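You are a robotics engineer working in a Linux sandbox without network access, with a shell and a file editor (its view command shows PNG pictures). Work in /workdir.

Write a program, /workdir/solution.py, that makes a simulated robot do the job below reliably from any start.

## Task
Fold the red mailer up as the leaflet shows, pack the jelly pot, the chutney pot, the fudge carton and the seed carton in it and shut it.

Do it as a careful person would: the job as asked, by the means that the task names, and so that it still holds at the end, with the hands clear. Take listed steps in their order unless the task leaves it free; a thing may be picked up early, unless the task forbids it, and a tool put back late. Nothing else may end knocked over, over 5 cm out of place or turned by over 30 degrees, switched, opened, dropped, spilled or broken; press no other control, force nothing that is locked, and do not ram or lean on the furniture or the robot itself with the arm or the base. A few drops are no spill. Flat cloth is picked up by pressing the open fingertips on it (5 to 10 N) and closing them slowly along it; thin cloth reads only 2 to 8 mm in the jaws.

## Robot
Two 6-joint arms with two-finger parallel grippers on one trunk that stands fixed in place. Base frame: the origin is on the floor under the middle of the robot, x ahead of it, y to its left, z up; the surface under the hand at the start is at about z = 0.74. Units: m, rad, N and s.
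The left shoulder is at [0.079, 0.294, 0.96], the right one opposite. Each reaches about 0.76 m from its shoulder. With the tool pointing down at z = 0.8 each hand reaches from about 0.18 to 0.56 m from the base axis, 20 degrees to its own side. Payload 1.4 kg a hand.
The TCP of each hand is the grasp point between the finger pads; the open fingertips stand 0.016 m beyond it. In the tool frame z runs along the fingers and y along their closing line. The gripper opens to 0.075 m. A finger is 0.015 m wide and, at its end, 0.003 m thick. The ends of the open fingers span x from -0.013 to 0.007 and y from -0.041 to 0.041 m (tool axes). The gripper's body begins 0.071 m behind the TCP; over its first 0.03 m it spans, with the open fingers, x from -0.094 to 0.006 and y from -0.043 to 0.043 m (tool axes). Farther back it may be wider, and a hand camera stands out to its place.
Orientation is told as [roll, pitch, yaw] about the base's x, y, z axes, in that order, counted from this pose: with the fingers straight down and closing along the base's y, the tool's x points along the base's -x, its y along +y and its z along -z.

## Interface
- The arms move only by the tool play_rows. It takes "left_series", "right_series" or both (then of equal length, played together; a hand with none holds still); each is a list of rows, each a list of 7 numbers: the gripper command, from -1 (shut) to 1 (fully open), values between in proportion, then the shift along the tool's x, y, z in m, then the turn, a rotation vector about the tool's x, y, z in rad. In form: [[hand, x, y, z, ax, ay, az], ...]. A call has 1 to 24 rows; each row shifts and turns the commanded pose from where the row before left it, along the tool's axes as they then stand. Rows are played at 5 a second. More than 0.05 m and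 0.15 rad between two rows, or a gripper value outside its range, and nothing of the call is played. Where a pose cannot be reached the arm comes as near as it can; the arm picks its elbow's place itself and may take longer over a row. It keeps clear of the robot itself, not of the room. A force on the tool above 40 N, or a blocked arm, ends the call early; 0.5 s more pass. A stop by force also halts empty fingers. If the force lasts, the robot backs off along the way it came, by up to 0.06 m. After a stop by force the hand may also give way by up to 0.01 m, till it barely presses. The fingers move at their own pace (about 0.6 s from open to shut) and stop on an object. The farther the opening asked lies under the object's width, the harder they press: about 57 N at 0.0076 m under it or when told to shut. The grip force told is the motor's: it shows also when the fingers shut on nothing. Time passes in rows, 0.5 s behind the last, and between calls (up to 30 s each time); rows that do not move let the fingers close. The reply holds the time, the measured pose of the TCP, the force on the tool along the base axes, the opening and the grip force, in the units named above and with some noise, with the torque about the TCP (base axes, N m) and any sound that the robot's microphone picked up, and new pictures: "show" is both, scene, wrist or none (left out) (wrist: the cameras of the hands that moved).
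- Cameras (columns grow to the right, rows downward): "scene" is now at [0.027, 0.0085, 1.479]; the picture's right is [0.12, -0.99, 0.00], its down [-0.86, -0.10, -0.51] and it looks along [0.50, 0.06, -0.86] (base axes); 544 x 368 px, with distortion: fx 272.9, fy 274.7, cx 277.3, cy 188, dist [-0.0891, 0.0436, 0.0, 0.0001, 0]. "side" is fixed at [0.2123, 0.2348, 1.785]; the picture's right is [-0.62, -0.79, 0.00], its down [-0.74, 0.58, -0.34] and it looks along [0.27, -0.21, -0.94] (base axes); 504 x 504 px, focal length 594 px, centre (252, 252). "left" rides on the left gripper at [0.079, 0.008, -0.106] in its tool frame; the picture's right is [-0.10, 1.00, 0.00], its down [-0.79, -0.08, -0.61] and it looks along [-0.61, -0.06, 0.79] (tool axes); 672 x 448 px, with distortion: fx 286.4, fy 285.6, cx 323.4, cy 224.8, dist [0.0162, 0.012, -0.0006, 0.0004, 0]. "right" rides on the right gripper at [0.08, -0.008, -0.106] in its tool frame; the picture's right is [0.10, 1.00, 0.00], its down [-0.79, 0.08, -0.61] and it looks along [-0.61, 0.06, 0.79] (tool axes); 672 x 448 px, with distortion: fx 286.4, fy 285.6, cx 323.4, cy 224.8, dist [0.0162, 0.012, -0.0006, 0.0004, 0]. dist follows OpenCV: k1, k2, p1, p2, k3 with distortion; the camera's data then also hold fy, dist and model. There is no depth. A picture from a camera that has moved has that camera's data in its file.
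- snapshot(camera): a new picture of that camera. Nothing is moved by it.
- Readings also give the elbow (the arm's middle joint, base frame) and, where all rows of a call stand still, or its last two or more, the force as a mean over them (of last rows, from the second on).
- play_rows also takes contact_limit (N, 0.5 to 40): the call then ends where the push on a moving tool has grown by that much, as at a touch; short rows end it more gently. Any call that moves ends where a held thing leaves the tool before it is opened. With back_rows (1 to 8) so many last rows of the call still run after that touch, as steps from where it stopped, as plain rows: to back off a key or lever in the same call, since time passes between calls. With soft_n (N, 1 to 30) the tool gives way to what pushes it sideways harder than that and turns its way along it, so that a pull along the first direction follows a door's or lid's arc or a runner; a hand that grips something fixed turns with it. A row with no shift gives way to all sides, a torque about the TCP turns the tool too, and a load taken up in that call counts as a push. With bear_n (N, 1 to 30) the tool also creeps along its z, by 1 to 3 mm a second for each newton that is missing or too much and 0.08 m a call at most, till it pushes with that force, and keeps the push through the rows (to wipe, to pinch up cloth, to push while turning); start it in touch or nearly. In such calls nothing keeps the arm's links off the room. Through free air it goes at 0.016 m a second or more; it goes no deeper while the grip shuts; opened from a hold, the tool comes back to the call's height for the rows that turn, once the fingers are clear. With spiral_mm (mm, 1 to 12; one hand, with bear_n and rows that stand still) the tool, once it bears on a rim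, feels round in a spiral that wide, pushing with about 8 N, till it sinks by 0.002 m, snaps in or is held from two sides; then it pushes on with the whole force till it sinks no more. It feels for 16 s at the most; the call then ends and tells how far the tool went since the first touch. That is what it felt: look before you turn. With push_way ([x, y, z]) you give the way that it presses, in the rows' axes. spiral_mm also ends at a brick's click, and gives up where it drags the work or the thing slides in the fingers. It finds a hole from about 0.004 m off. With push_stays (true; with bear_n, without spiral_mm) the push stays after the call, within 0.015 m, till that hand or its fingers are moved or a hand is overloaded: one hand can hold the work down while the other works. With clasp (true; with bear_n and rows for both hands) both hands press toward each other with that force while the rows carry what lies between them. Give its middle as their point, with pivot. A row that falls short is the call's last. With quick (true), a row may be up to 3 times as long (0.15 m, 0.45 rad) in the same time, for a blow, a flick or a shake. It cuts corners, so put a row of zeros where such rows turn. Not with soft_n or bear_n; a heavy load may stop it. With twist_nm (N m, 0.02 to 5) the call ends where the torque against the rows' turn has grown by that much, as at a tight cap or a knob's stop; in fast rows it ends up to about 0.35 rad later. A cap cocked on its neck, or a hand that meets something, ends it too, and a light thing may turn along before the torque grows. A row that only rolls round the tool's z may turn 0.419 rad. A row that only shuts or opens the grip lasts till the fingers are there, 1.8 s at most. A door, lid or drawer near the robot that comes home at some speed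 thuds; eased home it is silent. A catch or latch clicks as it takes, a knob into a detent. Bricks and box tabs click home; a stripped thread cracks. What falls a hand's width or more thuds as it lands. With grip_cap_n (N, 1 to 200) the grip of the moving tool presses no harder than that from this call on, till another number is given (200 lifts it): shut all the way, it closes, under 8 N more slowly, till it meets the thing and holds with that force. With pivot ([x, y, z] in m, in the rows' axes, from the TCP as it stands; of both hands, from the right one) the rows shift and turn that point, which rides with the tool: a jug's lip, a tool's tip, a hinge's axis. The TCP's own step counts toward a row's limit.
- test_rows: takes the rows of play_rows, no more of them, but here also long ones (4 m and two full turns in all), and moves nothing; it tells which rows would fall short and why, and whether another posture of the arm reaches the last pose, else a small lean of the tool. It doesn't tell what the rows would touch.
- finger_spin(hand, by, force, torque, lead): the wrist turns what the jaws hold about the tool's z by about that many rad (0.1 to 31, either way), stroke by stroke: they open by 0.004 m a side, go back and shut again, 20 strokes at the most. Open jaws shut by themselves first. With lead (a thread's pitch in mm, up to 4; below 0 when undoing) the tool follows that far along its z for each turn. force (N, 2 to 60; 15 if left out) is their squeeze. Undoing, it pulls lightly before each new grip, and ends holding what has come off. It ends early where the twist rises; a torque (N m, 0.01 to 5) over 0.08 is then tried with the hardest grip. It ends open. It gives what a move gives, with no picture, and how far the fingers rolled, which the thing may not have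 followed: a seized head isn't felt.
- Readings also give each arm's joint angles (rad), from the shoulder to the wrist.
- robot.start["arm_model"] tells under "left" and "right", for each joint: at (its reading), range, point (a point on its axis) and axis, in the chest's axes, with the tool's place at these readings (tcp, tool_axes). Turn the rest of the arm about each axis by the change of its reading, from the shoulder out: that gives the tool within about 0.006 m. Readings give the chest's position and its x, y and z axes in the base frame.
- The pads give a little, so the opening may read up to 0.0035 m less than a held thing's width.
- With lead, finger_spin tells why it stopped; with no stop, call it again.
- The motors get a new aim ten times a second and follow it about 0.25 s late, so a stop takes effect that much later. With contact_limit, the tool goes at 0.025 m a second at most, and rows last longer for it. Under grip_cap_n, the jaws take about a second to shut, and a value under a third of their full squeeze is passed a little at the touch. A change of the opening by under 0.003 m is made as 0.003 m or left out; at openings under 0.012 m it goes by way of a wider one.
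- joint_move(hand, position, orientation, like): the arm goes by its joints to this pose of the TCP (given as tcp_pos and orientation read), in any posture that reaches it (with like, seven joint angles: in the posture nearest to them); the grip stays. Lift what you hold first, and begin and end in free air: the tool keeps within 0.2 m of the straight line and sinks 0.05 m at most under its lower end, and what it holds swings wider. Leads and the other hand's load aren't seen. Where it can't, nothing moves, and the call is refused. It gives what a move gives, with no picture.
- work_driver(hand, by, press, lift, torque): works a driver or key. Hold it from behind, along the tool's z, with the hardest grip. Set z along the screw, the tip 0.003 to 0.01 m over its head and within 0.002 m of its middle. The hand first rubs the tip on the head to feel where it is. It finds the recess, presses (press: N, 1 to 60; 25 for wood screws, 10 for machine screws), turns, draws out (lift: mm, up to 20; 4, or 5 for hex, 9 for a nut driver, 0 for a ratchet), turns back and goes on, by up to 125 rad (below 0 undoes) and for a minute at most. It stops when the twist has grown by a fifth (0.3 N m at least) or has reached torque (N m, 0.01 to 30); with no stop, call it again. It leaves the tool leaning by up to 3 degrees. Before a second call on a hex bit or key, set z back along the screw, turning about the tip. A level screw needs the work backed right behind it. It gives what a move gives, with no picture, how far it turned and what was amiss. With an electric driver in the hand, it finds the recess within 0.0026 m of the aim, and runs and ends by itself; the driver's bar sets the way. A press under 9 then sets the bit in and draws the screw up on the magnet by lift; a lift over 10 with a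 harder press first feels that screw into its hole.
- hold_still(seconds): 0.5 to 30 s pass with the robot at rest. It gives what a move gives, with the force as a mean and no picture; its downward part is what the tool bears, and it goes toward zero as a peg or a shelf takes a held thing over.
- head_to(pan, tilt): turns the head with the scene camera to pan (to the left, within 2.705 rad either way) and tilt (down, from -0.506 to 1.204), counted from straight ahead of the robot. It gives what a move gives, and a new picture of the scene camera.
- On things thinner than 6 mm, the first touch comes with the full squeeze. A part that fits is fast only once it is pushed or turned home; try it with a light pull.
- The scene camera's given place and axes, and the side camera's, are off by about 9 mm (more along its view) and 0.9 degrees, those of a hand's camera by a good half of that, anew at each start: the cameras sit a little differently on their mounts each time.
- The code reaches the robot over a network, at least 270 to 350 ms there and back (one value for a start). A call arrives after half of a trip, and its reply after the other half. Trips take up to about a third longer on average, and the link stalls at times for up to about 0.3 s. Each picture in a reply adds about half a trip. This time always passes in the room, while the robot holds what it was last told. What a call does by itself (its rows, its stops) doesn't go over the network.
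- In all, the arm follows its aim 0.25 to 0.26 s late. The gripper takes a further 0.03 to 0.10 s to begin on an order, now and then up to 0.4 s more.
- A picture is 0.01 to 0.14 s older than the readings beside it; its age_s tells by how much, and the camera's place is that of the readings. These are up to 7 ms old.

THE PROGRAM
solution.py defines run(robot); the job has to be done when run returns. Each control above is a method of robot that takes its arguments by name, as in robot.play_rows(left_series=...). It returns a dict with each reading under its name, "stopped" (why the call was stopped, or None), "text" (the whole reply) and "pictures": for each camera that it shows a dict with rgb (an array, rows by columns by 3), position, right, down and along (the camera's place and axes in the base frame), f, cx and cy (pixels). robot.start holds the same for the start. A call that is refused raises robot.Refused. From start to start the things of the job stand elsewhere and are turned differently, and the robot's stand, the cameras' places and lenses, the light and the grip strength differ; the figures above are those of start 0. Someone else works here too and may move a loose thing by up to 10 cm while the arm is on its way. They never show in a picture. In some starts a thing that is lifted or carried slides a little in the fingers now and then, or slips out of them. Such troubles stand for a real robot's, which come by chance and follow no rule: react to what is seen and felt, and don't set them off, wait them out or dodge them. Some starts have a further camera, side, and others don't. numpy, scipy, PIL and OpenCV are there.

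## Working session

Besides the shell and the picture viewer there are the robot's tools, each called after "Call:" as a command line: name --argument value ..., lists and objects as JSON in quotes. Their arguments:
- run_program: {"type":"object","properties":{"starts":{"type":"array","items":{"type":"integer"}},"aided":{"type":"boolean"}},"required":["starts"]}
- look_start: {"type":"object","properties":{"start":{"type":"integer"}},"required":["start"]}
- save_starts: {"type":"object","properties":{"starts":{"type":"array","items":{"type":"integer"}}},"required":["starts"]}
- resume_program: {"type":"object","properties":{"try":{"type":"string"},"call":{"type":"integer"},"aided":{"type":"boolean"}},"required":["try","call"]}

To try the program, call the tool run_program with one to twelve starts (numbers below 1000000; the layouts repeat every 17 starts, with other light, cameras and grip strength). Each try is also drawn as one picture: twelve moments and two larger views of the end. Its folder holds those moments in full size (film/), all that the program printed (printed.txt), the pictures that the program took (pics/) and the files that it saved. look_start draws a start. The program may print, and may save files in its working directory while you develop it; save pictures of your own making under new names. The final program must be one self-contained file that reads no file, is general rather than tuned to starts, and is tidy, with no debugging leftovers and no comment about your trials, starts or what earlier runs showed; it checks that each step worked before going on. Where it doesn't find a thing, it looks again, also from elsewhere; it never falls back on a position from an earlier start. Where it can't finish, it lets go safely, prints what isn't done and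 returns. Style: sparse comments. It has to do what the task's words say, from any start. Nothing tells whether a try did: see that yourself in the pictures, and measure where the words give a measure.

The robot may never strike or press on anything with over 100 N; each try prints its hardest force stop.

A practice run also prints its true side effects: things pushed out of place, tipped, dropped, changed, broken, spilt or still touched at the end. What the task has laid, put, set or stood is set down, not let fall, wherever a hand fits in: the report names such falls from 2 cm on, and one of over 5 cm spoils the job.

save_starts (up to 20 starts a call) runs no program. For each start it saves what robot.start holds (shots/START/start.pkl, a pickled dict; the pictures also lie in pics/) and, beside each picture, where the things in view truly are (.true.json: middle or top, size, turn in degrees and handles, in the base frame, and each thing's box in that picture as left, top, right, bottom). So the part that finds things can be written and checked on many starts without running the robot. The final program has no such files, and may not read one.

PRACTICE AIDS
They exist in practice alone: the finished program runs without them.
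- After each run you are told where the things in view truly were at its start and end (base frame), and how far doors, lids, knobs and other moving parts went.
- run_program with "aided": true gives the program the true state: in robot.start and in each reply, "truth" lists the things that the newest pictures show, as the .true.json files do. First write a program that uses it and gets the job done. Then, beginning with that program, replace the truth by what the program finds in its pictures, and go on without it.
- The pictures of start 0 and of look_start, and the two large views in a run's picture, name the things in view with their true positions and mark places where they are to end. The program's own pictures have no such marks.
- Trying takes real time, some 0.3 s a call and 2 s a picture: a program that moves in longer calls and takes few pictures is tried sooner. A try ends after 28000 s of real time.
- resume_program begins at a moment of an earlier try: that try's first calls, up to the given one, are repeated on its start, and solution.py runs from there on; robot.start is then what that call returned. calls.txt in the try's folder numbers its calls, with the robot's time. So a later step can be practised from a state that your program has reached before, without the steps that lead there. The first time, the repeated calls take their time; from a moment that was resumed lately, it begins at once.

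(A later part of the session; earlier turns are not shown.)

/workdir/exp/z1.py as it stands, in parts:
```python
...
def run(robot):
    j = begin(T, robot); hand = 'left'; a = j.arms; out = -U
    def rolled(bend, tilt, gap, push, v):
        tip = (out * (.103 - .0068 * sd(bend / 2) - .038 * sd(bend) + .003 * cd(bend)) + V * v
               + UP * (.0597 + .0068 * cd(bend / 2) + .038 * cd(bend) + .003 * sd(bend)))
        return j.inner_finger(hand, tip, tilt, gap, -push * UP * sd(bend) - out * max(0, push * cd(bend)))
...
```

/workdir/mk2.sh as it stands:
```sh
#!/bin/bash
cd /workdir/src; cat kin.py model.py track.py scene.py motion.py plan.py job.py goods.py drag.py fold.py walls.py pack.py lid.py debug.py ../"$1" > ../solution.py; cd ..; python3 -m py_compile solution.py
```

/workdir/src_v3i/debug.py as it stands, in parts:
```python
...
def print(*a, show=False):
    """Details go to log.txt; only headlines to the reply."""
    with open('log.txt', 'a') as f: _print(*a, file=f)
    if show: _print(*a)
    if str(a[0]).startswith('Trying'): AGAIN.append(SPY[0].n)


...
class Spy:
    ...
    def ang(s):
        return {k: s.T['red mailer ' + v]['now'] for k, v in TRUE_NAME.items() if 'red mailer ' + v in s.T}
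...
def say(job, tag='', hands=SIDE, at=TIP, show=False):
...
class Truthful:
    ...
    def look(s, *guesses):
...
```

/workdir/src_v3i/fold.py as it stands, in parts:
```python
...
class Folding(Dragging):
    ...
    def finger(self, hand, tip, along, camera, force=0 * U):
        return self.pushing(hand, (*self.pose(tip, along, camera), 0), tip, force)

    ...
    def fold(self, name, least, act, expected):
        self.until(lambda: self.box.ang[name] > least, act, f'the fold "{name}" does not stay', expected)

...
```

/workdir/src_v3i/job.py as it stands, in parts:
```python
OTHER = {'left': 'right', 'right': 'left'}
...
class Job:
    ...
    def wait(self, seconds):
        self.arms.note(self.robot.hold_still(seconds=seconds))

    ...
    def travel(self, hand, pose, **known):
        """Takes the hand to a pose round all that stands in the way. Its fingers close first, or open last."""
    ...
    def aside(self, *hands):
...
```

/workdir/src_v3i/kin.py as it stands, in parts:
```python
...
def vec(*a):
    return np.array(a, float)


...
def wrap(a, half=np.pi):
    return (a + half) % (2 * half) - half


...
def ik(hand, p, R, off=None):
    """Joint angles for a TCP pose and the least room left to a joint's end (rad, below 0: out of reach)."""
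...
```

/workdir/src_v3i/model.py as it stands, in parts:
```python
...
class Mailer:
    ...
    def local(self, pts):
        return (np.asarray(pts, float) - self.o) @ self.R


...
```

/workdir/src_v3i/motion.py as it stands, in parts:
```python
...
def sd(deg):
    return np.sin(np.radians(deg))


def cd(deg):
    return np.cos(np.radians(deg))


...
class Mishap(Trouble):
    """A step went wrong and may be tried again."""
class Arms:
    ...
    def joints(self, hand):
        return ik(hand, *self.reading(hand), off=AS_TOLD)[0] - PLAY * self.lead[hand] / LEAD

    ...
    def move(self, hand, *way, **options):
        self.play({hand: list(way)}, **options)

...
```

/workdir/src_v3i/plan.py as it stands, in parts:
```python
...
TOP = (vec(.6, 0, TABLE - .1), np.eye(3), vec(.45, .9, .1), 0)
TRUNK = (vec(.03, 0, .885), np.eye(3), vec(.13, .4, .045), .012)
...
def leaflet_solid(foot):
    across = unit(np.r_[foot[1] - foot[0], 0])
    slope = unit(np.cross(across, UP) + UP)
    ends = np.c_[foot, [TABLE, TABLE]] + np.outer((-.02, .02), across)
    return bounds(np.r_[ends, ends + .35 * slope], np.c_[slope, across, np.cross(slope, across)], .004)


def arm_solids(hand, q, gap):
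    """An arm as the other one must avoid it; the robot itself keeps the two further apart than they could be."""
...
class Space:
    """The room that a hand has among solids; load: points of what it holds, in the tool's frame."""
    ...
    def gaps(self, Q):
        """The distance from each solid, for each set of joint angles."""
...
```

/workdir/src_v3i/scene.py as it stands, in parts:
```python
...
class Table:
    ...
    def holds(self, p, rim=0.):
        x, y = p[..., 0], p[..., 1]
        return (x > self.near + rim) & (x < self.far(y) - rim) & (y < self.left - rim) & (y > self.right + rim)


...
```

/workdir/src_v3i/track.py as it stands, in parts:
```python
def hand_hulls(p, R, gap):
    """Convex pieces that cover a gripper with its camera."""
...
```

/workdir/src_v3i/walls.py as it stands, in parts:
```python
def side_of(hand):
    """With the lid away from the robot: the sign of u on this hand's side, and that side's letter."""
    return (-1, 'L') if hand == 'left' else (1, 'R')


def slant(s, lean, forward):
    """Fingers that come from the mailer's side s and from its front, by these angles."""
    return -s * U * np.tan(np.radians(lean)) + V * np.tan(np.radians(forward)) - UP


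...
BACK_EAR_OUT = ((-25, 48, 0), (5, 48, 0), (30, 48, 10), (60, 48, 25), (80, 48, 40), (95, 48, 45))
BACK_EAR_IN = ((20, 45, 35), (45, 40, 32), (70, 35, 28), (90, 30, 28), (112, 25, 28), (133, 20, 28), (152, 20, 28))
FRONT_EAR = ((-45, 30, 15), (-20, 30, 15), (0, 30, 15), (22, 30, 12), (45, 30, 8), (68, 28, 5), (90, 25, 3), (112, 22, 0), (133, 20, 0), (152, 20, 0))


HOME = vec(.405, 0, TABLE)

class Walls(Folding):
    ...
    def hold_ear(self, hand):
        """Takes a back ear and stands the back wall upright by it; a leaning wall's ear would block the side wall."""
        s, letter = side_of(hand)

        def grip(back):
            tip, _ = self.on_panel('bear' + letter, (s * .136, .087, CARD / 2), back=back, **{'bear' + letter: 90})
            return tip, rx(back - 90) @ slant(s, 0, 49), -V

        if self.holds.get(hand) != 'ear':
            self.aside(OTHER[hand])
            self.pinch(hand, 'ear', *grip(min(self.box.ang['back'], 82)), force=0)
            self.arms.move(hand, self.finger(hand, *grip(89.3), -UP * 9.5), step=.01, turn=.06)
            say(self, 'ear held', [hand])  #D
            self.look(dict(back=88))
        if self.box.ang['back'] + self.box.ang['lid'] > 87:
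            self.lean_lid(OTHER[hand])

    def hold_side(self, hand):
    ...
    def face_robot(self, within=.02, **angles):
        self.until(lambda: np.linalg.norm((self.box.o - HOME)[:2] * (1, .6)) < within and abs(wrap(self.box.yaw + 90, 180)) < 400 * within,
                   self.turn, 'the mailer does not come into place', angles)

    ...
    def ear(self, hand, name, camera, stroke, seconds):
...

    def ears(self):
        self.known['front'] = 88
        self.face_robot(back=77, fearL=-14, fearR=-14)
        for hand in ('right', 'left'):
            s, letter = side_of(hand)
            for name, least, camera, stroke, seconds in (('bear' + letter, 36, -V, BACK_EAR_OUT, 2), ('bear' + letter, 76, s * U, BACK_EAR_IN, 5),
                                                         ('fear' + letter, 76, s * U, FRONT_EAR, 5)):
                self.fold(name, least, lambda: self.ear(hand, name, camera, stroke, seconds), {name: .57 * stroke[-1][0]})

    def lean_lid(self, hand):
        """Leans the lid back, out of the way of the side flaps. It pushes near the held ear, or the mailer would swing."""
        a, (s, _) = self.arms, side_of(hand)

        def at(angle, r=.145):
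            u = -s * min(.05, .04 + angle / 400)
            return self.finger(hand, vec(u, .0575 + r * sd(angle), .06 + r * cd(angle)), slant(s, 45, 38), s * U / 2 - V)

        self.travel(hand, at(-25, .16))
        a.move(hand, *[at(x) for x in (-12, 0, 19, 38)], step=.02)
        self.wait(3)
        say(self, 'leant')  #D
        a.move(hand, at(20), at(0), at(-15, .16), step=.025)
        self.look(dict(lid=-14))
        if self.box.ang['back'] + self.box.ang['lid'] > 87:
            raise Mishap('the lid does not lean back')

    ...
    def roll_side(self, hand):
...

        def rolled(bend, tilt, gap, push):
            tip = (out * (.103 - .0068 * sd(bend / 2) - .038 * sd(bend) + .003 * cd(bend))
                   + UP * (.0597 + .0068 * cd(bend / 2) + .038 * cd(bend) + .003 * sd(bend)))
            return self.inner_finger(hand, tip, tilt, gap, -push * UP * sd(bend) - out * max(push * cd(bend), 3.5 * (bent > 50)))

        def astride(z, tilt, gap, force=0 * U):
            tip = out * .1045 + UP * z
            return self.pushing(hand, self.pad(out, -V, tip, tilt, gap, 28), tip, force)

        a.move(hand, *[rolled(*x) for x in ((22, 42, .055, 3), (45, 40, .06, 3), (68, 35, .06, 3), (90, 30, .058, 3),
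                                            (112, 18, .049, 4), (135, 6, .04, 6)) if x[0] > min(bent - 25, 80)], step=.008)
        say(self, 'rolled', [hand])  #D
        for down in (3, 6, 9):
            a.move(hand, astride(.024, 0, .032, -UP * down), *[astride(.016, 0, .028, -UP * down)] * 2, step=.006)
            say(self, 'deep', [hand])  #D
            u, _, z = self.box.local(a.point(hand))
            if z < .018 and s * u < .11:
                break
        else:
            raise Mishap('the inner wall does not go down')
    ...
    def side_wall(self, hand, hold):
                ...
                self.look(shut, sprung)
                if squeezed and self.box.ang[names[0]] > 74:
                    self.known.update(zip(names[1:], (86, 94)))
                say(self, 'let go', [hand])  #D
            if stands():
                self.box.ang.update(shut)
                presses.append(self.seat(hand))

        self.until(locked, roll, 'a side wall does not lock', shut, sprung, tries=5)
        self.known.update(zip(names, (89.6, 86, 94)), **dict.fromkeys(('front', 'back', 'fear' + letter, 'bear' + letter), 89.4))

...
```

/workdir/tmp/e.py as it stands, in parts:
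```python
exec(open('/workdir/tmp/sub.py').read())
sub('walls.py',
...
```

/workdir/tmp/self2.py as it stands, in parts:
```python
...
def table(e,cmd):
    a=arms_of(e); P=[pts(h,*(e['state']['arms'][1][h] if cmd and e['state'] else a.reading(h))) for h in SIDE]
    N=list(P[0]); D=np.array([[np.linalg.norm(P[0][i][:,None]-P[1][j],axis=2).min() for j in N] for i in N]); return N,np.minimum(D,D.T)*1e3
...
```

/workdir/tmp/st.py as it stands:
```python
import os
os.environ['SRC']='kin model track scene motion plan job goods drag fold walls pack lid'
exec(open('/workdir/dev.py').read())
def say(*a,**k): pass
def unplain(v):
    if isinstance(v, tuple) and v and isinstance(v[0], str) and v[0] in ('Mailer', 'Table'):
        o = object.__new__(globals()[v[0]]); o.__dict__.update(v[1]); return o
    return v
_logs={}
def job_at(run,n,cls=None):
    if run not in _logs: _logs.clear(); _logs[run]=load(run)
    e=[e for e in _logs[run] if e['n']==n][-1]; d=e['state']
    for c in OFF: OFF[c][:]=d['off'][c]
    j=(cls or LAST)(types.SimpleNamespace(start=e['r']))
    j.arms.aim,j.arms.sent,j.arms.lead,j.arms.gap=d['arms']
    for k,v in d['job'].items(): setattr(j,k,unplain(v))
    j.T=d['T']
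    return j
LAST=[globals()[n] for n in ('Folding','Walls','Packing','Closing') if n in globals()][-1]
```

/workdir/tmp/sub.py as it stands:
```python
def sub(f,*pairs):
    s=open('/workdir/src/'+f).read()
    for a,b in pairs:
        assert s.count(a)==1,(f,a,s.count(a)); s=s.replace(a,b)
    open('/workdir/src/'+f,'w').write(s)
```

```bash
cd /workdir && cat > tmp/ll.py <<'E'
exec(open('/workdir/tmp/st.py').read())
for run,n in (('073_start239',444),('073_start232',434),('073_start242',428)):
    j=job_at(run,n); hand='left'; s=-1; a=j.arms
    print(run, j.box.o, j.box.yaw)
    sp=Space(hand,0,arm_solids('right',a.joints('right'),.002)+[TOP,TRUNK,leaflet_solid(j.table.foot)])
    for lean,fw,cam in ((45,38,s*U/2-V),(52,38,s*U/2-V),(58,38,s*U/2-V),(52,25,s*U/2-V),(52,38,s*U-V),(58,30,s*U-V/2),(58,45,-V)):
      for u in (.04,.05,.06,.07,.078):
        def at(angle, r=.145):
            return j.finger(hand, vec(u, .0575 + r * sd(angle), .06 + r * cd(angle)), slant(s, lean, fw), cam)
        P=[at(-25,.16),at(-12),at(0),at(19),at(38)]
        out=[]
        for p in P:
            q,free=ik(hand,*p[:2]); out.append(f'{sp.gaps(q[None]).min()*1e3:4.0f}/{free:.2f}')
        print(lean,fw,cam,u,' '.join(out))
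E
python3 tmp/ll.py 2>&1 | head -75
```

```text
073_start239 [ 0.412 -0.007  0.74 ] -89.38333592954417
45 38 [-0.5 -1.  -0. ] 0.04  -11/1.11   -1/1.24   14/1.23   33/1.03   50/0.84
45 38 [-0.5 -1.  -0. ] 0.05  -20/1.14   -8/1.27    9/1.21   24/1.00   42/0.81
45 38 [-0.5 -1.  -0. ] 0.06  -29/1.17  -14/1.30    4/1.17   14/0.96   34/0.77
45 38 [-0.5 -1.  -0. ] 0.07  -39/1.20  -18/1.28    2/1.14    4/0.93   24/0.73
45 38 [-0.5 -1.  -0. ] 0.078  -46/1.22  -20/1.25   -1/1.12   -4/0.90   17/0.70
52 38 [-0.5 -1.  -0. ] 0.04  -10/1.03    9/1.17   24/1.17   36/1.08   52/0.89
52 38 [-0.5 -1.  -0. ] 0.05  -18/1.06    2/1.20   19/1.18   26/1.06   44/0.86
52 38 [-0.5 -1.  -0. ] 0.06  -26/1.09   -5/1.22   13/1.20   16/1.03   36/0.83
52 38 [-0.5 -1.  -0. ] 0.07  -34/1.12  -11/1.25   10/1.21    7/1.00   28/0.79
52 38 [-0.5 -1.  -0. ] 0.078  -41/1.14  -14/1.26    4/1.19   -1/0.97   21/0.76
58 38 [-0.5 -1.  -0. ] 0.04   -9/0.98   11/1.06   31/1.03   41/0.99   56/0.91
58 38 [-0.5 -1.  -0. ] 0.05  -16/1.01    7/1.08   28/1.05   31/1.01   48/0.88
58 38 [-0.5 -1.  -0. ] 0.06  -24/1.03    2/1.10   22/1.07   21/1.02   39/0.86
58 38 [-0.5 -1.  -0. ] 0.07  -31/1.06   -3/1.11   17/1.08   11/1.04   32/0.82
58 38 [-0.5 -1.  -0. ] 0.078  -37/1.08   -8/1.13    9/1.09    3/1.02   26/0.80
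52 25 [-0.5 -1.  -0. ] 0.04   -9/1.06   12/1.02   32/1.00   51/0.85   66/0.60
52 25 [-0.5 -1.  -0. ] 0.05  -16/1.07    7/1.03   29/1.01   42/0.83   57/0.56
52 25 [-0.5 -1.  -0. ] 0.06  -23/1.09    5/1.05   28/1.02   32/0.80   49/0.53
52 25 [-0.5 -1.  -0. ] 0.07  -30/1.10   -0/1.06   24/1.03   22/0.76   41/0.49
52 25 [-0.5 -1.  -0. ] 0.078  -34/1.11   -3/1.07   17/1.01   14/0.74   34/0.45
52 38 [-1. -1. -0.] 0.04   -9/1.06    3/1.19   14/1.20   45/1.08   72/0.89
52 38 [-1. -1. -0.] 0.05  -16/1.08   -6/1.21    7/1.21   40/1.05   69/0.86
52 38 [-1. -1. -0.] 0.06  -24/1.11  -15/1.24   -0/1.23   36/1.02   64/0.83
52 38 [-1. -1. -0.] 0.07  -33/1.14  -23/1.27   -6/1.20   32/0.99   54/0.79
52 38 [-1. -1. -0.] 0.078  -40/1.17  -28/1.29   -9/1.17   29/0.96   47/0.76
58 30 [-1.  -0.5 -0. ] 0.04  -10/1.06   11/1.01   28/0.98   57/0.94   76/0.83
58 30 [-1.  -0.5 -0. ] 0.05  -16/1.08    7/1.03   20/1.00   51/0.96   71/0.80
58 30 [-1.  -0.5 -0. ] 0.06  -22/1.09   -0/1.05   12/1.02   45/0.97   66/0.77
58 30 [-1.  -0.5 -0. ] 0.07  -28/1.11  -10/1.06    4/1.03   40/0.95   63/0.73
58 30 [-1.  -0.5 -0. ] 0.078  -33/1.12  -18/1.08   -2/1.04   37/0.92   60/0.70
58 45 [-0. -1. -0.] 0.04  -10/0.88   10/1.01   27/1.04   11/1.07   24/1.04
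58 45 [-0. -1. -0.] 0.05  -18/0.90    7/1.01   18/1.03    2/1.06   16/1.04
58 45 [-0. -1. -0.] 0.06  -25/0.92    2/1.00   10/1.02   -8/1.05    8/1.01
58 45 [-0. -1. -0.] 0.07  -32/0.95   -4/0.99    3/1.01  -17/1.04    1/0.98
58 45 [-0. -1. -0.] 0.078  -37/0.95   -7/0.98   -3/1.00  -25/1.03   -3/0.96
073_start232 [ 0.398 -0.005  0.74 ] -91.12335182758702
45 38 [-0.5 -1.  -0. ] 0.04  -15/1.06   -2/1.19   14/1.21   29/1.08   46/0.90
45 38 [-0.5 -1.  -0. ] 0.05  -24/1.09   -8/1.22   10/1.22   19/1.05   38/0.87
45 38 [-0.5 -1.  -0. ] 0.06  -32/1.11  -13/1.24    6/1.23    9/1.02   31/0.83
45 38 [-0.5 -1.  -0. ] 0.07  -41/1.14  -16/1.27    2/1.20   -0/0.99   23/0.80
45 38 [-0.5 -1.  -0. ] 0.078  -46/1.17  -18/1.30   -5/1.17   -8/0.96   17/0.77
52 38 [-0.5 -1.  -0. ] 0.04  -13/0.99    8/1.09   24/1.05   32/1.01   49/0.94
52 38 [-0.5 -1.  -0. ] 0.05  -21/1.02    1/1.10   19/1.07   22/1.03   41/0.91
52 38 [-0.5 -1.  -0. ] 0.06  -29/1.04   -5/1.12   15/1.09   12/1.05   33/0.88
52 38 [-0.5 -1.  -0. ] 0.07  -36/1.07   -9/1.14    7/1.10    2/1.05   26/0.85
52 38 [-0.5 -1.  -0. ] 0.078  -42/1.09  -13/1.15   -0/1.12   -6/1.03   20/0.83
58 38 [-0.5 -1.  -0. ] 0.04  -12/0.95   12/0.95   33/0.92   36/0.88   53/0.85
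58 38 [-0.5 -1.  -0. ] 0.05  -19/0.97    7/0.96   28/0.93   26/0.90   44/0.87
58 38 [-0.5 -1.  -0. ] 0.06  -26/0.99    1/0.98   22/0.95   17/0.91   36/0.88
58 38 [-0.5 -1.  -0. ] 0.07  -32/1.01   -4/1.00   13/0.97    7/0.93   29/0.88
58 38 [-0.5 -1.  -0. ] 0.078  -38/1.03   -8/1.01    6/0.98   -1/0.94   23/0.86
52 25 [-0.5 -1.  -0. ] 0.04  -11/0.94   13/0.91   34/0.89   48/0.86   63/0.65
52 25 [-0.5 -1.  -0. ] 0.05  -18/0.96    9/0.92   31/0.90   38/0.87   54/0.63
52 25 [-0.5 -1.  -0. ] 0.06  -25/0.98    4/0.94   29/0.91   28/0.85   46/0.59
52 25 [-0.5 -1.  -0. ] 0.07  -31/0.99    0/0.95   21/0.93   19/0.82   38/0.56
52 25 [-0.5 -1.  -0. ] 0.078  -35/1.00   -2/0.97   14/0.94   11/0.80   32/0.53
52 38 [-1. -1. -0.] 0.04  -11/1.01    1/1.12   13/1.09   45/1.04   74/0.95
52 38 [-1. -1. -0.] 0.05  -19/1.04   -8/1.14    6/1.10   40/1.06   71/0.92
52 38 [-1. -1. -0.] 0.06  -27/1.06  -16/1.15   -0/1.12   36/1.07   65/0.89
52 38 [-1. -1. -0.] 0.07  -36/1.09  -24/1.17   -5/1.13   33/1.05   55/0.86
52 38 [-1. -1. -0.] 0.078  -44/1.11  -28/1.18   -8/1.15   30/1.02   48/0.83
58 30 [-1.  -0.5 -0. ] 0.04  -11/0.94   13/0.90   26/0.87   56/0.83   78/0.80
58 30 [-1.  -0.5 -0. ] 0.05  -17/0.96    6/0.92   18/0.89   50/0.85   73/0.82
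58 30 [-1.  -0.5 -0. ] 0.06  -23/0.98   -3/0.94   10/0.90   45/0.86   68/0.83
58 30 [-1.  -0.5 -0. ] 0.07  -29/1.00  -13/0.95    3/0.92   41/0.88   65/0.79
58 30 [-1.  -0.5 -0. ] 0.078  -35/1.01  -20/0.96   -2/0.93   38/0.89   62/0.77
58 45 [-0. -1. -0.] 0.04  -13/0.84   12/0.97   23/1.00    8/0.96   21/0.93
58 45 [-0. -1. -0.] 0.05  -20/0.86    7/0.98   15/1.00   -1/0.98   13/0.95
58 45 [-0. -1. -0.] 0.06  -28/0.88    1/0.97    7/0.99  -11/1.00    6/0.96
58 45 [-0. -1. -0.] 0.07  -33/0.90   -3/0.95   -0/0.98  -20/1.01    0/0.98
58 45 [-0. -1. -0.] 0.078  -38/0.91   -7/0.94   -5/0.97  -27/1.00   -4/0.99
073_start242 [ 0.398 -0.001  0.74 ] -89.91400270381344
45 38 [-0.5 -1.  -0. ] 0.04  -13/1.03   -2/1.15   13/1.28   32/1.13   48/0.96
45 38 [-0.5 -1.  -0. ] 0.05  -22/1.06   -9/1.18    8/1.30   22/1.10   40/0.93
```

```bash
cd /workdir && cat > tmp/ll.py <<'E'
exec(open('/workdir/tmp/st.py').read())
for run,n in (('073_start239',444),('073_start232',434)):
    j=job_at(run,n); hand='left'; s=-1; a=j.arms
    sp=Space(hand,0,arm_solids('right',a.joints('right'),.002)+[TOP,TRUNK,leaflet_solid(j.table.foot)])
    def show(tag,P):
        out=[]
        for p in P:
            q,free=ik(hand,*p[:2]); out.append(f'{sp.gaps(q[None]).min()*1e3:4.0f}/{free:.2f}')
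        print(tag,' '.join(out))
    def at(angle, r=.145):
        return j.finger(hand, vec(min(.05, .04 + angle / 400), .0575 + r * sd(angle), .06 + r * cd(angle)), slant(s, 45, 38), s*U/2-V)
    show('old',[at(-25,.16),at(-18,.152),at(-12),at(-6),at(0),at(10),at(19),at(38)])
    for lean,fw in ((52,25),(56,25),(56,18),(60,25),(60,15)):
      for r0 in (.145,.153):
        def at(angle, r=r0):
            return j.finger(hand, vec(min(.072, .095 + angle / 300), .0575 + r * sd(angle), .06 + r * cd(angle)), slant(s, lean, fw), s*U/2-V)
        show((lean,fw,r0),[at(-25,.165),at(-18,.158),at(-12),at(-6),at(0),at(10),at(19),at(38)])
E
python3 tmp/ll.py 2>&1 | head -75
```

```text
old   44/0.96   37/1.07   24/1.16   17/1.26   14/1.23   22/1.09   24/1.00   42/0.81
(52, 25, 0.145)   11/1.01    5/1.03    7/1.04   12/1.05   23/1.02   20/0.88   20/0.76   39/0.48
(52, 25, 0.153)   11/1.01    5/1.03    7/1.04   13/1.05   26/1.00   21/0.85   22/0.72   41/0.40
(56, 25, 0.145)   11/0.93    6/0.95    7/0.96   15/0.98   26/0.96   22/0.93   23/0.81   43/0.53
(56, 25, 0.153)   11/0.93    6/0.95    8/0.97   15/0.98   28/0.96   24/0.90   25/0.77   45/0.46
(56, 18, 0.145)   11/0.86    6/0.88    7/0.89   18/0.90   29/0.89   30/0.82   33/0.67   51/0.33
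(56, 18, 0.153)   11/0.86    6/0.88   10/0.89   19/0.90   34/0.89   33/0.79   35/0.63   54/0.23
(60, 25, 0.145)   11/0.85    5/0.87    6/0.89   17/0.90   29/0.89   26/0.87   27/0.85   47/0.57
(60, 25, 0.153)   11/0.85    5/0.87   10/0.89   17/0.90   31/0.89   27/0.87   29/0.81   49/0.51
(60, 15, 0.145)   11/0.76    6/0.78    7/0.79   18/0.81   29/0.79   37/0.78   39/0.67   59/0.31
(60, 15, 0.153)   11/0.76    6/0.78   11/0.79   21/0.81   35/0.79   38/0.78   41/0.63   61/0.22
old   41/0.92   34/1.03   22/1.12   15/1.20   14/1.21   18/1.15   19/1.05   38/0.87
(52, 25, 0.145)    8/0.90    4/0.92    7/0.93   14/0.94   19/0.93   16/0.91   17/0.82   37/0.55
(52, 25, 0.153)    8/0.90    4/0.92    7/0.93   15/0.94   22/0.93   18/0.91   19/0.78   39/0.49
(56, 25, 0.145)    8/0.81    4/0.84    8/0.85   16/0.87   22/0.85   19/0.83   20/0.82   40/0.60
(56, 25, 0.153)    8/0.81    4/0.84    8/0.85   16/0.87   25/0.85   20/0.83   22/0.82   43/0.53
(56, 18, 0.145)    8/0.74    4/0.77    8/0.78   19/0.79   29/0.78   27/0.77   30/0.73   49/0.41
(56, 18, 0.153)    8/0.74    4/0.77   10/0.78   20/0.79   32/0.78   29/0.76   32/0.69   52/0.33
(60, 25, 0.145)    8/0.73    4/0.76    8/0.77   18/0.79   25/0.78   22/0.76   24/0.74   44/0.63
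(60, 25, 0.153)    8/0.73    4/0.76   10/0.78   18/0.79   28/0.78   24/0.76   26/0.74   47/0.57
(60, 15, 0.145)    8/0.64    4/0.67    8/0.68   20/0.70   31/0.69   33/0.67   36/0.66   56/0.39
(60, 15, 0.153)    8/0.64    4/0.67   11/0.68   22/0.70   37/0.69   35/0.67   39/0.66   59/0.31
```

```bash
cd /workdir && cat > tmp/ll.py <<'E'
exec(open('/workdir/tmp/st.py').read())
j=job_at('073_start232',434); hand='left'; s=-1; a=j.arms
sp=Space(hand,0,arm_solids('right',a.joints('right'),.002)+[TOP,TRUNK,leaflet_solid(j.table.foot)])
pts=[]
for hull in hand_hulls(np.zeros(3), np.eye(3), 0):
    grid = hull.reshape(2, 2, 2, 3)
    for axis in range(3):
        ends = np.moveaxis(grid, axis, 0); grid = np.moveaxis(np.linspace(ends[0], ends[1], 14), 0, axis)
    pts.append(grid.reshape(-1,3))
pts=np.vstack(pts)
def contact(p,angle):
    P=j.box.local(p[0]+pts@p[1].T)-vec(0,.0575,.06)
    r=P@vec(0,sd(angle),cd(angle)); n=P@vec(0,cd(angle),-sd(angle))
    ok=(r<.167)&(np.abs(P[:,0])<.087)
    k=np.argmax(np.where(ok,n,-9)); return f'u{P[k,0]*1e3:.0f} n{n[k]*1e3:.0f}'
def show(tag,at):
    out=[]
    for x in ((-25,.165),(-12,),(-6,),(0,),(19,),(38,)):
        p=at(*x); q,free=ik(hand,*p[:2]); out.append(f'{sp.gaps(q[None]).min()*1e3:3.0f}/{free:.1f} {contact(p,x[0]) if x[0]>-10 else ""}|')
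    print(tag,' '.join(out))
show('old',lambda angle,r=.145: j.finger(hand, vec(min(.05, .04 + angle / 400), .0575 + r * sd(angle), .06 + r * cd(angle)), slant(s, 45, 38), s*U/2-V))
for lean,fw in ((56,20),(56,30),(58,38),(62,45)):
  for cam in (s*U/2-V, s*U-V/4, s*U+V/2,-V+s*U*3):
    show((lean,fw,cam[:2].round(1).tolist()),lambda angle,r=.152: j.finger(hand, vec(min(.07, .085 + angle / 300), .0575 + r * sd(angle), .06 + r * cd(angle)), slant(s, lean, fw), cam))
E
python3 tmp/ll.py 2>&1 | head -75
```

```text
old  39/0.9 |  22/1.1 |  15/1.2 u8 n14|  14/1.2 u25 n11|  19/1.1 u48 n4|  38/0.9 u48 n3|
(56, 20, [-0.5, -1.0])  17/0.7 |  14/0.8 |  21/0.8 u-19 n32|  32/0.8 u-15 n22|  31/0.7 u56 n12|  50/0.4 u58 n6|
(56, 20, [-1.0, -0.2])  16/0.8 |  14/0.9 |   8/0.9 u63 n6|  13/0.9 u69 n5|  51/0.8 u66 n4|  74/0.6 u66 n5|
(56, 20, [-1.0, 0.5])  14/0.6 |  -8/0.7 | -12/0.7 u-79 n60| -13/0.7 u-76 n54|  -4/0.6 u-83 n39|  27/0.6 u68 n5|
(56, 20, [-3.0, -1.0])  16/0.8 |  16/0.8 |   7/0.9 u60 n8|  13/0.9 u67 n6|  50/0.8 u66 n3|  76/0.6 u66 n4|
(56, 30, [-0.5, -1.0])  16/0.9 |  12/0.9 |  16/0.9 u43 n20|  21/0.9 u50 n17|  16/0.9 u55 n9|  37/0.7 u57 n4|
(56, 30, [-1.0, -0.2])  14/0.9 |   6/1.0 |  -3/1.0 u65 n3|   3/1.0 u66 n3|  41/0.9 u66 n4|  63/0.8 u66 n5|
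(56, 30, [-1.0, 0.5])  13/0.6 | -15/0.7 | -22/0.7 u-85 n43| -25/0.7 u-82 n37| -19/0.6 u68 n6|  18/0.6 u66 n5|
(56, 30, [-3.0, -1.0])  15/0.9 |   9/1.0 |  -1/1.0 u64 n5|   4/1.0 u72 n3|  43/0.9 u66 n4|  64/0.8 u66 n5|
(58, 38, [-0.5, -1.0])  16/0.9 |  10/1.0 |  13/1.0 u41 n17|  14/1.0 u48 n15|   7/0.9 u54 n8|  30/0.8 u68 n4|
(58, 38, [-1.0, -0.2])  13/0.8 |  -1/1.0 | -11/1.1 u61 n3|  -6/1.1 u66 n4|  30/1.0 u66 n5|  56/1.0 u-87 n6|
(58, 38, [-1.0, 0.5])  12/0.6 | -18/0.7 | -29/0.7 u-87 n29| -32/0.7 u-84 n28| -28/0.6 u-86 n21|  12/0.6 u66 n5|
(58, 38, [-3.0, -1.0])  14/0.8 |   3/1.1 |  -9/1.1 u67 n3|  -4/1.1 u66 n3|  35/1.0 u66 n4|  56/1.0 u66 n5|
(62, 45, [-0.5, -1.0])  16/0.8 |  10/1.0 |  11/1.0 u-27 n20|  11/1.0 u45 n14|   1/0.9 u51 n8|  26/0.9 u67 n4|
(62, 45, [-1.0, -0.2])  13/0.7 |  -7/0.9 | -17/1.0 u61 n4| -14/1.1 u66 n4|  20/1.0 u-86 n6|  48/1.0 u-86 n13|
(62, 45, [-1.0, 0.5])  12/0.6 | -18/0.7 | -33/0.7 u-86 n31| -32/0.6 u-83 n30| -29/0.6 u-85 n22|   8/0.6 u-82 n11|
(62, 45, [-3.0, -1.0])  13/0.7 |  -1/0.9 | -13/1.1 u61 n3|  -8/1.1 u66 n4|  28/1.0 u66 n5|  50/1.0 u-84 n8|
```

```bash
cd /workdir && python3 - <<'E'
s=open('tmp/ll.py').read()
s=s[:s.index("for lean,fw in")]+'''for lean,fw in ((56,18),(56,14),(52,14),(60,14)):
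  for cam in (s*U-V/4,s*U-V/3,s*U-V/2):
    show((lean,fw,cam[:2].round(2).tolist()),lambda angle,r=.152: j.finger(hand, vec(min(.068, .085 + angle / 300), .0575 + r * sd(angle), .06 + r * cd(angle)), slant(s, lean, fw), cam))
'''
open('tmp/ll.py','w').write(s)
E
python3 tmp/ll.py
```

```text
old  39/0.9 |  22/1.1 |  15/1.2 u8 n14|  14/1.2 u25 n11|  19/1.1 u48 n4|  38/0.9 u48 n3|
(56, 18, [-1.0, -0.25])  16/0.8 |  15/0.8 |  10/0.8 u63 n7|  16/0.8 u67 n5|  53/0.8 u64 n3|  77/0.6 u64 n5|
(56, 18, [-1.0, -0.33])  16/0.8 |  16/0.8 |   9/0.8 u63 n9|  16/0.8 u65 n7|  53/0.8 u69 n3|  79/0.5 u64 n4|
(56, 18, [-1.0, -0.5])  17/0.8 |  16/0.8 |  10/0.8 u60 n12|  18/0.8 u62 n10|  55/0.7 u65 n4|  85/0.4 u64 n3|
(56, 14, [-1.0, -0.25])  16/0.8 |  16/0.8 |  12/0.8 u26 n8|  19/0.8 u66 n6|  56/0.7 u64 n3|  81/0.4 u64 n4|
(56, 14, [-1.0, -0.33])  16/0.7 |  16/0.8 |  12/0.8 u63 n10|  19/0.8 u63 n8|  56/0.7 u69 n3|  84/0.4 u64 n4|
(56, 14, [-1.0, -0.5])  17/0.7 |  16/0.8 |  14/0.8 u-16 n24|  22/0.8 u62 n11|  59/0.7 u65 n5|  90/0.3 u64 n3|
(52, 14, [-1.0, -0.25])  16/0.8 |  16/0.9 |  11/0.9 u64 n7|  18/0.9 u68 n6|  55/0.7 u64 n3|  81/0.3 u64 n4|
(52, 14, [-1.0, -0.33])  16/0.8 |  16/0.8 |  10/0.9 u64 n9|  17/0.9 u66 n7|  54/0.6 u70 n3|  83/0.3 u64 n4|
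(52, 14, [-1.0, -0.5])  17/0.8 |  16/0.8 |  11/0.9 u59 n12|  19/0.8 u65 n10|  56/0.6 u66 n5|  89/0.2 u64 n3|
(60, 14, [-1.0, -0.25])  17/0.7 |  16/0.7 |  14/0.7 u17 n10|  21/0.7 u24 n8|  58/0.7 u65 n3|  81/0.5 u-84 n5|
(60, 14, [-1.0, -0.33])  17/0.7 |  16/0.7 |  14/0.7 u-14 n30|  22/0.7 u64 n9|  59/0.7 u65 n4|  85/0.5 u65 n4|
(60, 14, [-1.0, -0.5])  18/0.7 |  16/0.7 |  17/0.7 u-14 n28|  25/0.7 u-11 n27|  62/0.7 u-14 n18|  92/0.4 u68 n3|
```

```bash
cd /workdir && python3 - <<'E'
exec(open('/workdir/tmp/sub.py').read())
sub('walls.py',
("""        if self.holds.get(hand) != 'ear':
            self.aside(OTHER[hand])
""","""        if self.holds.get(hand) != 'ear':
            self.turn_in(hand, 'bear')
            self.aside(OTHER[hand])
"""),
("""        if self.box.ang['back'] + self.box.ang['lid'] > 87:
            self.lean_lid(OTHER[hand])
""","""        if self.box.ang['back'] + self.box.ang['lid'] > 84:
            self.lean_lid(OTHER[hand])
"""),
("""    def ears(self):
        self.known['front'] = 88
        self.face_robot(back=77, fearL=-14, fearR=-14)
        for hand in ('right', 'left'):
            s, letter = side_of(hand)
            for name, least, camera, stroke, seconds in (('bear' + letter, 36, -V, BACK_EAR_OUT, 2), ('bear' + letter, 76, s * U, BACK_EAR_IN, 5),
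                                                         ('fear' + letter, 76, s * U, FRONT_EAR, 5)):
                self.fold(name, least, lambda: self.ear(hand, name, camera, stroke, seconds), {name: .57 * stroke[-1][0]})
""","""    def turn_in(self, hand, ear):
        s, letter = side_of(hand)
        strokes = dict(bear=[(36, -V, BACK_EAR_OUT, 2), (76, s * U, BACK_EAR_IN, 5)], fear=[(76, s * U, FRONT_EAR, 5)])
        for least, camera, stroke, seconds in strokes[ear]:
            self.fold(ear + letter, least, lambda: self.ear(hand, ear + letter, camera, stroke, seconds), {ear + letter: .57 * stroke[-1][0]})

    def ears(self):
        self.known['front'] = 88
        self.face_robot(back=77, fearL=-14, fearR=-14)
        for hand in ('right', 'left'):
            self.turn_in(hand, 'bear')
            self.turn_in(hand, 'fear')
"""),
("""        a, (s, _) = self.arms, side_of(hand)

        def at(angle, r=.145):
            u = -s * min(.05, .04 + angle / 400)
            return self.finger(hand, vec(u, .0575 + r * sd(angle), .06 + r * cd(angle)), slant(s, 45, 38), s * U / 2 - V)

        self.travel(hand, at(-25, .16))
        a.move(hand, *[at(x) for x in (-12, 0, 19, 38)], step=.02)
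        self.wait(3)
        say(self, 'leant')  #D
        a.move(hand, at(20), at(0), at(-15, .16), step=.025)
        self.look(dict(lid=-14))
""","""        a, (s, _), yaw = self.arms, side_of(hand), self.box.yaw

        def at(angle, r=.152):
            u = -s * min(.068, .085 + angle / 300)
            return self.finger(hand, vec(u, .0575 + r * sd(angle), .06 + r * cd(angle)), slant(s, 54, 17), s * U - V / 4)

        self.travel(hand, at(-25, .165))
        a.move(hand, *[at(x) for x in (-12, -5, 8, 23, 38)], step=.02)
        self.wait(3)
        say(self, 'leant')  #D
        a.move(hand, at(20), at(0), at(-25, .165), step=.025)
        self.look(dict(lid=-14))
        swing = abs(wrap(self.box.yaw - yaw, 180))
        if swing > 12:
            self.box.ang['bear' + side_of(OTHER[hand])[1]] = 90 - .57 * swing
            raise Mishap('the mailer has swung round')
"""),
("""        def rolled(bend, tilt, gap, push):
            tip = (out * (.103 - .0068 * sd(bend / 2) - .038 * sd(bend) + .003 * cd(bend))
""","""        def rolled(bend, tilt, gap, push, v):
            tip = (out * (.103 - .0068 * sd(bend / 2) - .038 * sd(bend) + .003 * cd(bend)) + V * v
"""),
("""        a.move(hand, *[rolled(*x) for x in ((22, 42, .055, 3), (45, 40, .06, 3), (68, 35, .06, 3), (90, 30, .058, 3),
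                                            (112, 18, .049, 4), (135, 6, .04, 6)) if x[0] > min(bent - 25, 80)], step=.008)
""","""        a.move(hand, *[rolled(*stage) for stage in ROLL if stage[0] > min(bent - 25, 80)], step=.008)
"""),
("""(133, 20, 0), (152, 20, 0))

""","""(133, 20, 0), (152, 20, 0))
# The stroke at an inner wall: its bend, the hand's tilt, opening and push, and how far toward the lid it pushes.
ROLL = ((22, 42, .055, 3, .016), (45, 40, .06, 3, .019), (68, 35, .06, 3, .015), (90, 30, .058, 3, .008), (112, 18, .049, 4, .001), (135, 6, .04, 6, -.002))
"""),
("tries=5)\n        self.known.update(zip(names, (89.6","tries=7)\n        self.known.update(zip(names, (89.6"))
E
sed -n 10,26p src/walls.py | cut -c1-120; sed -i "s/^UPTO = .*/UPTO = 'sideR'/" exp/y4.py; ./mk2.sh exp/y4.py; python3 tmp/undef.py
```

```text
    return -s * U * np.tan(np.radians(lean)) + V * np.tan(np.radians(forward)) - UP


def from_behind(stroke, angle):
    """A stroke from the last of its stages on that is well short of a flap at this angle."""
    return stroke[max(0, sum(stage[0] < angle - 32 and angle > 30 for stage in stroke) - 1):]


# A stroke at an ear: its angle, and the slant of the fingers there.
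BACK_EAR_OUT = ((-25, 48, 0), (5, 48, 0), (30, 48, 10), (60, 48, 25), (80, 48, 40), (95, 48, 45))
BACK_EAR_IN = ((20, 45, 35), (45, 40, 32), (70, 35, 28), (90, 30, 28), (112, 25, 28), (133, 20, 28), (152, 20, 28))
FRONT_EAR = ((-45, 30, 15), (-20, 30, 15), (0, 30, 15), (22, 30, 12), (45, 30, 8), (68, 28, 5), (90, 25, 3), (112, 22, 0
# The stroke at an inner wall: its bend, the hand's tilt, opening and push, and how far toward the lid it pushes.
ROLL = ((22, 42, .055, 3, .016), (45, 40, .06, 3, .019), (68, 35, .06, 3, .015), (90, 30, .058, 3, .008), (112, 18, .049

HOME = vec(.405, 0, TABLE)

unused globals ['os', 'run']
unused methods ['side_walls']
unknown self attrs []
```

Call:
resume_program --try "073_start239" --call 432 --aided true

```text
start 239: the program ran to its end; ended at 1038 s after 136 calls; force stops 0; side effects: gift mailer left side is still touched; gift mailer left inner is still touched; picture: runs/084_start239/film.png
truly, at the start (base frame, m): red mailer middle [0.372, 0.095, 0.741], turned -82.0 degrees; jelly pot middle [0.335, 0.402, 0.756], turned 21.0 degrees; red mailer inside top [0.375, 0.096, 0.743], turned -82.0 degrees; chutney pot middle [0.583, 0.347, 0.756], turned 109.0 degrees; fudge carton middle [0.352, -0.206, 0.75], turned -67.0 degrees; seed carton middle [0.467, -0.273, 0.749], turned -97.0 degrees; red mailer right front ear middle [0.304, -0.042, 0.741], turned to -0.0 degrees (shut 90.0, open 0.0); red mailer left wall top middle [0.348, 0.258, 0.741], turned to 0.0 degrees (shut 90.0, open 0.0); red mailer left outer wall middle [0.352, 0.226, 0.741], turned to -0.0 degrees (shut 90.0, open 0.0); red mailer right outer wall middle [0.391, -0.036, 0.741], turned to -0.0 degrees (shut 90.0,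 open 0.0); red mailer left front ear middle [0.267, 0.207, 0.741], turned to -0.0 degrees (shut 90.0, open 0.0); red mailer left inner wall middle [0.343, 0.29, 0.741], turned to 0.0 degrees (shut 90.0, open 0.0); red mailer front wall middle [0.285, 0.082, 0.741], turned to 0.0 degrees (shut 90.0, open 0.0); red mailer right wall top middle [0.395, -0.068, 0.741], turned to 0.0 degrees (shut 90.0, open 0.0); red mailer right inner wall middle [0.4, -0.099, 0.741], turned to 0.0 degrees (shut 90.0, open 0.0); red mailer left back ear middle [0.439, 0.232, 0.741], turned to 0.0 degrees (shut 90.0, open 0.0)
truly, at the end (base frame, m): red mailer middle [0.443, 0.009, 0.742], turned -92.0 degrees; red mailer inside top [0.447, 0.009, 0.743], turned -92.0 degrees; chutney pot middle [0.498, 0.503, 0.756], turned 125.0 degrees; fudge carton middle [0.521, -0.447, 0.75], turned -18.0 degrees; seed carton middle [0.398, -0.448, 0.749], turned 156.0 degrees; red mailer left wall top middle [0.447, 0.109, 0.799], turned to 93.5 degrees (shut 90.0, open 0.0); red mailer left front ear middle [0.414, 0.11, 0.77], turned to 89.6 degrees (shut 90.0, open 0.0); red mailer left outer wall middle [0.447, 0.113, 0.771], turned to 89.8 degrees (shut 90.0, open 0.0); red mailer left inner wall middle [0.447, 0.106, 0.771], turned to 87.0 degrees (shut 90.0, open 0.0); red mailer left back ear middle [0.48, 0.108, 0.77], turned to 89.6 degrees (shut 90.0, open 0.0); red mailer right wall top middle [0.44, -0.091, 0.799], turned to 93.6 degrees (shut 90.0, open 0.0); red mailer right inner wall middle [0.44, -0.087, 0.771], turned to 85.6 degrees (shut 90.0, open 0.0); red mailer right outer wall middle [0.439, -0.094, 0.771], turned to 89.5 degrees (shut 90.0, open 0.0); red mailer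 right lid wing middle [0.512, -0.107, 0.857], turned to 0.2 degrees (shut 90.0, open 0.0); red mailer right back ear middle [0.473, -0.092, 0.769], turned to 89.5 degrees (shut 90.0, open 0.0); red mailer front wall middle [0.384, 0.011, 0.77], turned to 89.7 degrees (shut 90.0, open 0.0)
truly, parts that move: red mailer right front ear turns from 90 (shut) to 0 (open) degrees: -0 at the start, -29.3 to 169.8 on the way, 89.5 at the end; red mailer left wall top turns from 90 (shut) to 0 (open) degrees: 0 at the start, 0 to 94.6 on the way, 93.5 at the end; red mailer left outer wall turns from 90 (shut) to 0 (open) degrees: -0 at the start, -0 to 90.4 on the way, 89.8 at the end; red mailer right outer wall turns from 90 (shut) to 0 (open) degrees: -0 at the start, -0 to 90 on the way, 89.5 at the end; red mailer left front ear turns from 90 (shut) to 0 (open) degrees: -0 at the start, -29.3 to 168.5 on the way, 89.6 at the end; red mailer left inner wall turns from 90 (shut) to 0 (open) degrees: 0 at the start, 0 to 109.6 on the way, 87 at the end; red mailer front wall turns from 90 (shut) to 0 (open) degrees: 0 at the start, 0 to 147.2 on the way, 89.7 at the end; red mailer right wall top turns from 90 (shut) to 0 (open) degrees: 0 at the start, 0 to 98.3 on the way, 93.6 at the end
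sideL@433 sideR@507 | again [] wrong [497, 506, 513, 518, 525, 535] t 1037 real 509 front=90 back=90 lid=-13 fearR=90 bearR=90 outerR=90 topR=94 innerR=86 fearL=90 bearL=90 outerL=90 topL=94 innerL=87 wingL=21
```

```bash
cd /workdir; cut -c1-170 runs/084_start239/log.txt
```

```text
== sideL@433
  look#439 d[0 0] y-0.8 sh0.68 0s  
#444 pinch r[100  32  40] F[-0.3  1.  -1.6] g2 | M[ 0 -1  2] y-0 t0 | front=88 bearR=90
#445 ear held r[100  20  28] F[ 0.2  0.4 -9.5] g2 | M[0 0 2] y1 t0 | back=89
  look#447 d[1 -1] y-1.0 sh0.73 0s  
#451 leant l[ 73 139 187] F[-1.9  0.8 -0.2] g0 r[100  21  28] F[ 0.1  0.6 -9.8] g2 | M[-4  6  2] y-2 t0 | lid=-32 tuck=-2 bearR=87
  look#455 d[1 -2] y0.1 sh0.67 0s  
#460 tipped l[-244   -2    9] F[-1.  -0.4  0.8] g0 r[109  16  35] F[-1.3  3.3 -3.7] g2 | M[ 5 -5 12] y-0 t5 | back=87 lid=-15 outerR=3
#462 down l[-207    1   11] F[ 0.7  0.2 -0. ] g0 r[104  19  29] F[ -0.3   2.2 -11.5] g2 | M[ 3 -1  2] y-0 t0 | back=89 outerR=1 outerL=9 topL=4 innerL=4
  look#465 d[0 1] y0.4 sh0.64 0s  
  look#469 d[-1 -1] y-0.4 sh0.59 0s  
#469 upright l[-123    7   89] F[ 1.3  0.3 -0.5] g40 | M[1 1 2] y0 t0 | bearR=90 outerL=85 topL=6 innerL=6
#470 rolled l[-98  12  41] F[-0.3 -4.   1.3] g41 | M[ 7 -6  2] y5 t0 | bearR=95 fearL=89 outerL=87 topL=71 innerL=78 wingL=11
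  >>#471 ['stopped in row 5 (left hand): the held thing left the tool; the commanded pose is now the measured one']
#472 deep l[-89  -6  10] F[-0.6 -0.2 -0.7] g28 | M[3 0 1] y1 t0 | bearR=92 topL=80 innerL=82
#473 squeeze 0.028 l[-91  -4  10] F[-0.5 -0.3  2.2] g28 | M[3 0 2] y1 t0 | 
#474 squeeze 0.022 l[-92  -2  11] F[-1.2 -1.3  3.7] g22 | M[3 1 2] y0 t0 | outerL=89 topL=69 innerL=98
#475 squeeze 0.016 l[-97  -3  12] F[-0.4 -0.4  1.6] g15 | M[1 1 2] y0 t0 | topL=71 innerL=102
#476 squeeze 0.011 l[-98  -3  11] F[-0.3 -0.2  1. ] g14 | M[0 1 2] y0 t0 | bearR=90
#477 squeeze 0 l[-111   -2   12] F[ 1.4  0.6 -1.6] g9 | M[-10   1   3] y0 t0 | bearR=88 innerL=110
#478 squeeze 0 l[-106   -1   13] F[-0.1 -0.3  1.4] g8 | M[-6  2  3] y0 t0 | 
#480 dragged l[-107    0    5] F[ -0.7   4.2 -15. ] g9 | M[-5  1  2] y-1 t0 | topL=77 innerL=103
#481 squeeze 0 l[-107    2    8] F[ 0.2  0.4 -1.4] g8 | M[-5  2  2] y-1 t0 | 
#482 squeeze 0.014 l[-106    1    8] F[ 0.1  0.6 -1.6] g14 | M[-5  2  2] y-1 t0 | 
#483 squeeze 0.014 l[-102   -4   17] F[ 0.4 -0.1  1.3] g14 | M[-3  0  2] y0 t0 | bearR=89
#484 squeeze 0.014 l[-102   -4   17] F[ 0.4 -0.1  1.2] g14 | M[-3  0  2] y0 t0 | 
#485 squeeze 0 l[-104   -3   18] F[-0.   0.4 -0.1] g8 | M[-2  1  2] y0 t0 | topL=76
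#486 squeeze 0 l[-104   -3   18] F[-0.   0.4 -0.1] g8 | M[-2  1  2] y0 t0 | 
  >>#487 ['heard: click, click']
#488 dragged l[-105   -2    8] F[ -1.2   2.7 -11.6] g9 | M[-3  1  2] y0 t0 | topL=81 innerL=100
  look#493 d[-1 1] y-0.8 sh0.53 1s outerL=90+9 fearL=90+8 
#493 let go l[-102  -42   72] F[-0.1 -0.6  1.9] g32 | M[ 1 -1  2] y1 t0 | 
  look#497 d[0 2] y-0.3 sh0.51 0s wingL=21-21 fearL=90+6 WRONG
#501 press l[-91 -11  57] F[ -0.3  -0.6 -18. ] g0 | M[ 0 -2  2] y0 t0 | topL=95 innerL=86 wingL=21
#502 seated l[-91 -11  57] F[ -0.3  -0.6 -18. ] g0 | M[ 0 -2  2] y0 t0 | 
  look#506 d[-0 2] y0.1 sh0.43 4s wingL=21-21 innerL=86+8 outerL=90+8 fearL=90+6 topL=93-7 WRONG
== sideR@507
  look#513 d[0 1] y-0.9 sh0.71 0s wingL=21-21 innerL=86+8 topL=93-7 WRONG
  look#515 d[0 0] y-0.4 sh0.70 0s  
  look#518 d[-1 0] y-0.6 sh0.72 0s wingL=21-21 innerL=86+8 topL=93-7 WRONG
#523 pinch l[-99 -11  33] F[-0.3 -0.7 -6.3] g9 | M[1 0 1] y1 t0 | lid=-13
  look#525 d[1 -0] y-0.7 sh0.69 0s wingL=21-21 innerL=87+7 topL=93-7 WRONG
#530 tipped l[-106  -15   42] F[ 0.1 -0.6  1.6] g9 r[246   0  10] F[ 0.1 -0.2  0.4] g0 | M[-4 -6 18] y-0 t5 | 
#532 down l[-104  -14   33] F[ 0.3  0.  -7.5] g9 r[205  -1   8] F[ 0.8 -0.3  1.2] g0 | M[-5 -3  2] y1 t0 | outerR=8 topR=4 innerR=4 outerL=90
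  look#535 d[1 0] y-0.9 sh0.53 0s wingL=21-21 innerL=87+7 topL=94-8 WRONG
  look#539 d[1 -1] y-0.1 sh0.57 0s innerL=87+7 topL=94-8 
#539 upright r[124  -1  88] F[-1.7  0.4 -0.7] g40 | M[-1  1  1] y0 t0 | outerR=84 topR=7 innerR=6
#540 rolled r[86  1 31] F[ 0.7 -0.8 -3. ] g40 | M[-1  2  1] y0 t0 | fearR=92 outerR=89 topR=98 innerR=37
#541 deep r[91  0 13] F[ 0.2 -0.6 -1.3] g28 | M[-1  2  1] y0 t0 | fearR=91 innerR=62
#542 squeeze 0.028 r[91  0 13] F[ 0.3 -0.5  1.4] g28 | M[-1  2  1] y0 t0 | 
#543 squeeze 0.022 r[93  0 13] F[ 0.7 -0.9  2.2] g22 | M[-1  2  1] y0 t0 | topR=85 innerR=80
  >>#544 ['stopped in row 2 (right hand): the held thing left the tool; the commanded pose is now the measured one']
#545 squeeze 0.016 r[96  0 14] F[-0.2 -0.  -0.3] g15 | M[-1  2  2] y0 t0 | topR=72 innerR=101
#546 squeeze 0.011 r[98 -1 14] F[-0.1 -0.  -0.1] g15 | M[1 2 2] y-1 t0 | 
#547 squeeze 0 r[108  -2  15] F[-1.1  0.3 -1.3] g9 | M[7 0 2] y-1 t0 | innerR=108
#548 squeeze 0 r[105   0  15] F[-0.   0.2 -0.2] g8 | M[5 2 2] y0 t0 | 
  >>#549 ['heard: click, click']
#550 dragged r[106   1   6] F[  0.8   3.6 -14.3] g9 | M[4 2 2] y0 t0 | topR=81 innerR=99
  look#555 d[-4 2] y-0.6 sh0.47 5s topR=81-44 innerL=87+7 fearR=90+10 innerR=98+14 topL=94-8 
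#555 let go r[105 -37  71] F[ 0.3 -0.4  1.1] g32 | M[ 4 -2  2] y1 t0 | 
  look#559 d[-0 2] y-0.9 sh0.63 0s innerL=87+7 fearR=90+8 topL=94-8 
#563 press r[ 93 -10  59] F[  0.1  -0.3 -19.3] g0 | M[ 0 -2  2] y1 t0 | front=90 topR=95 innerR=86
#564 seated r[ 93 -11  59] F[  0.1  -0.3 -19.1] g0 | M[ 0 -2  2] y1 t0 | 
  look#568 d[0 1] y-1.2 sh0.55 1s topR=94-8 outerR=90+10 innerL=87+7 innerR=86+8 topL=94-8 
sideL@433 sideR@507 | again [] wrong [497, 506, 513, 518, 525, 535] t 1037 real 509 front=90 back=90 lid=-13 fearR=90 bearR=90 outerR=90 topR=94 innerR=86 fearL=90 bearL=
```

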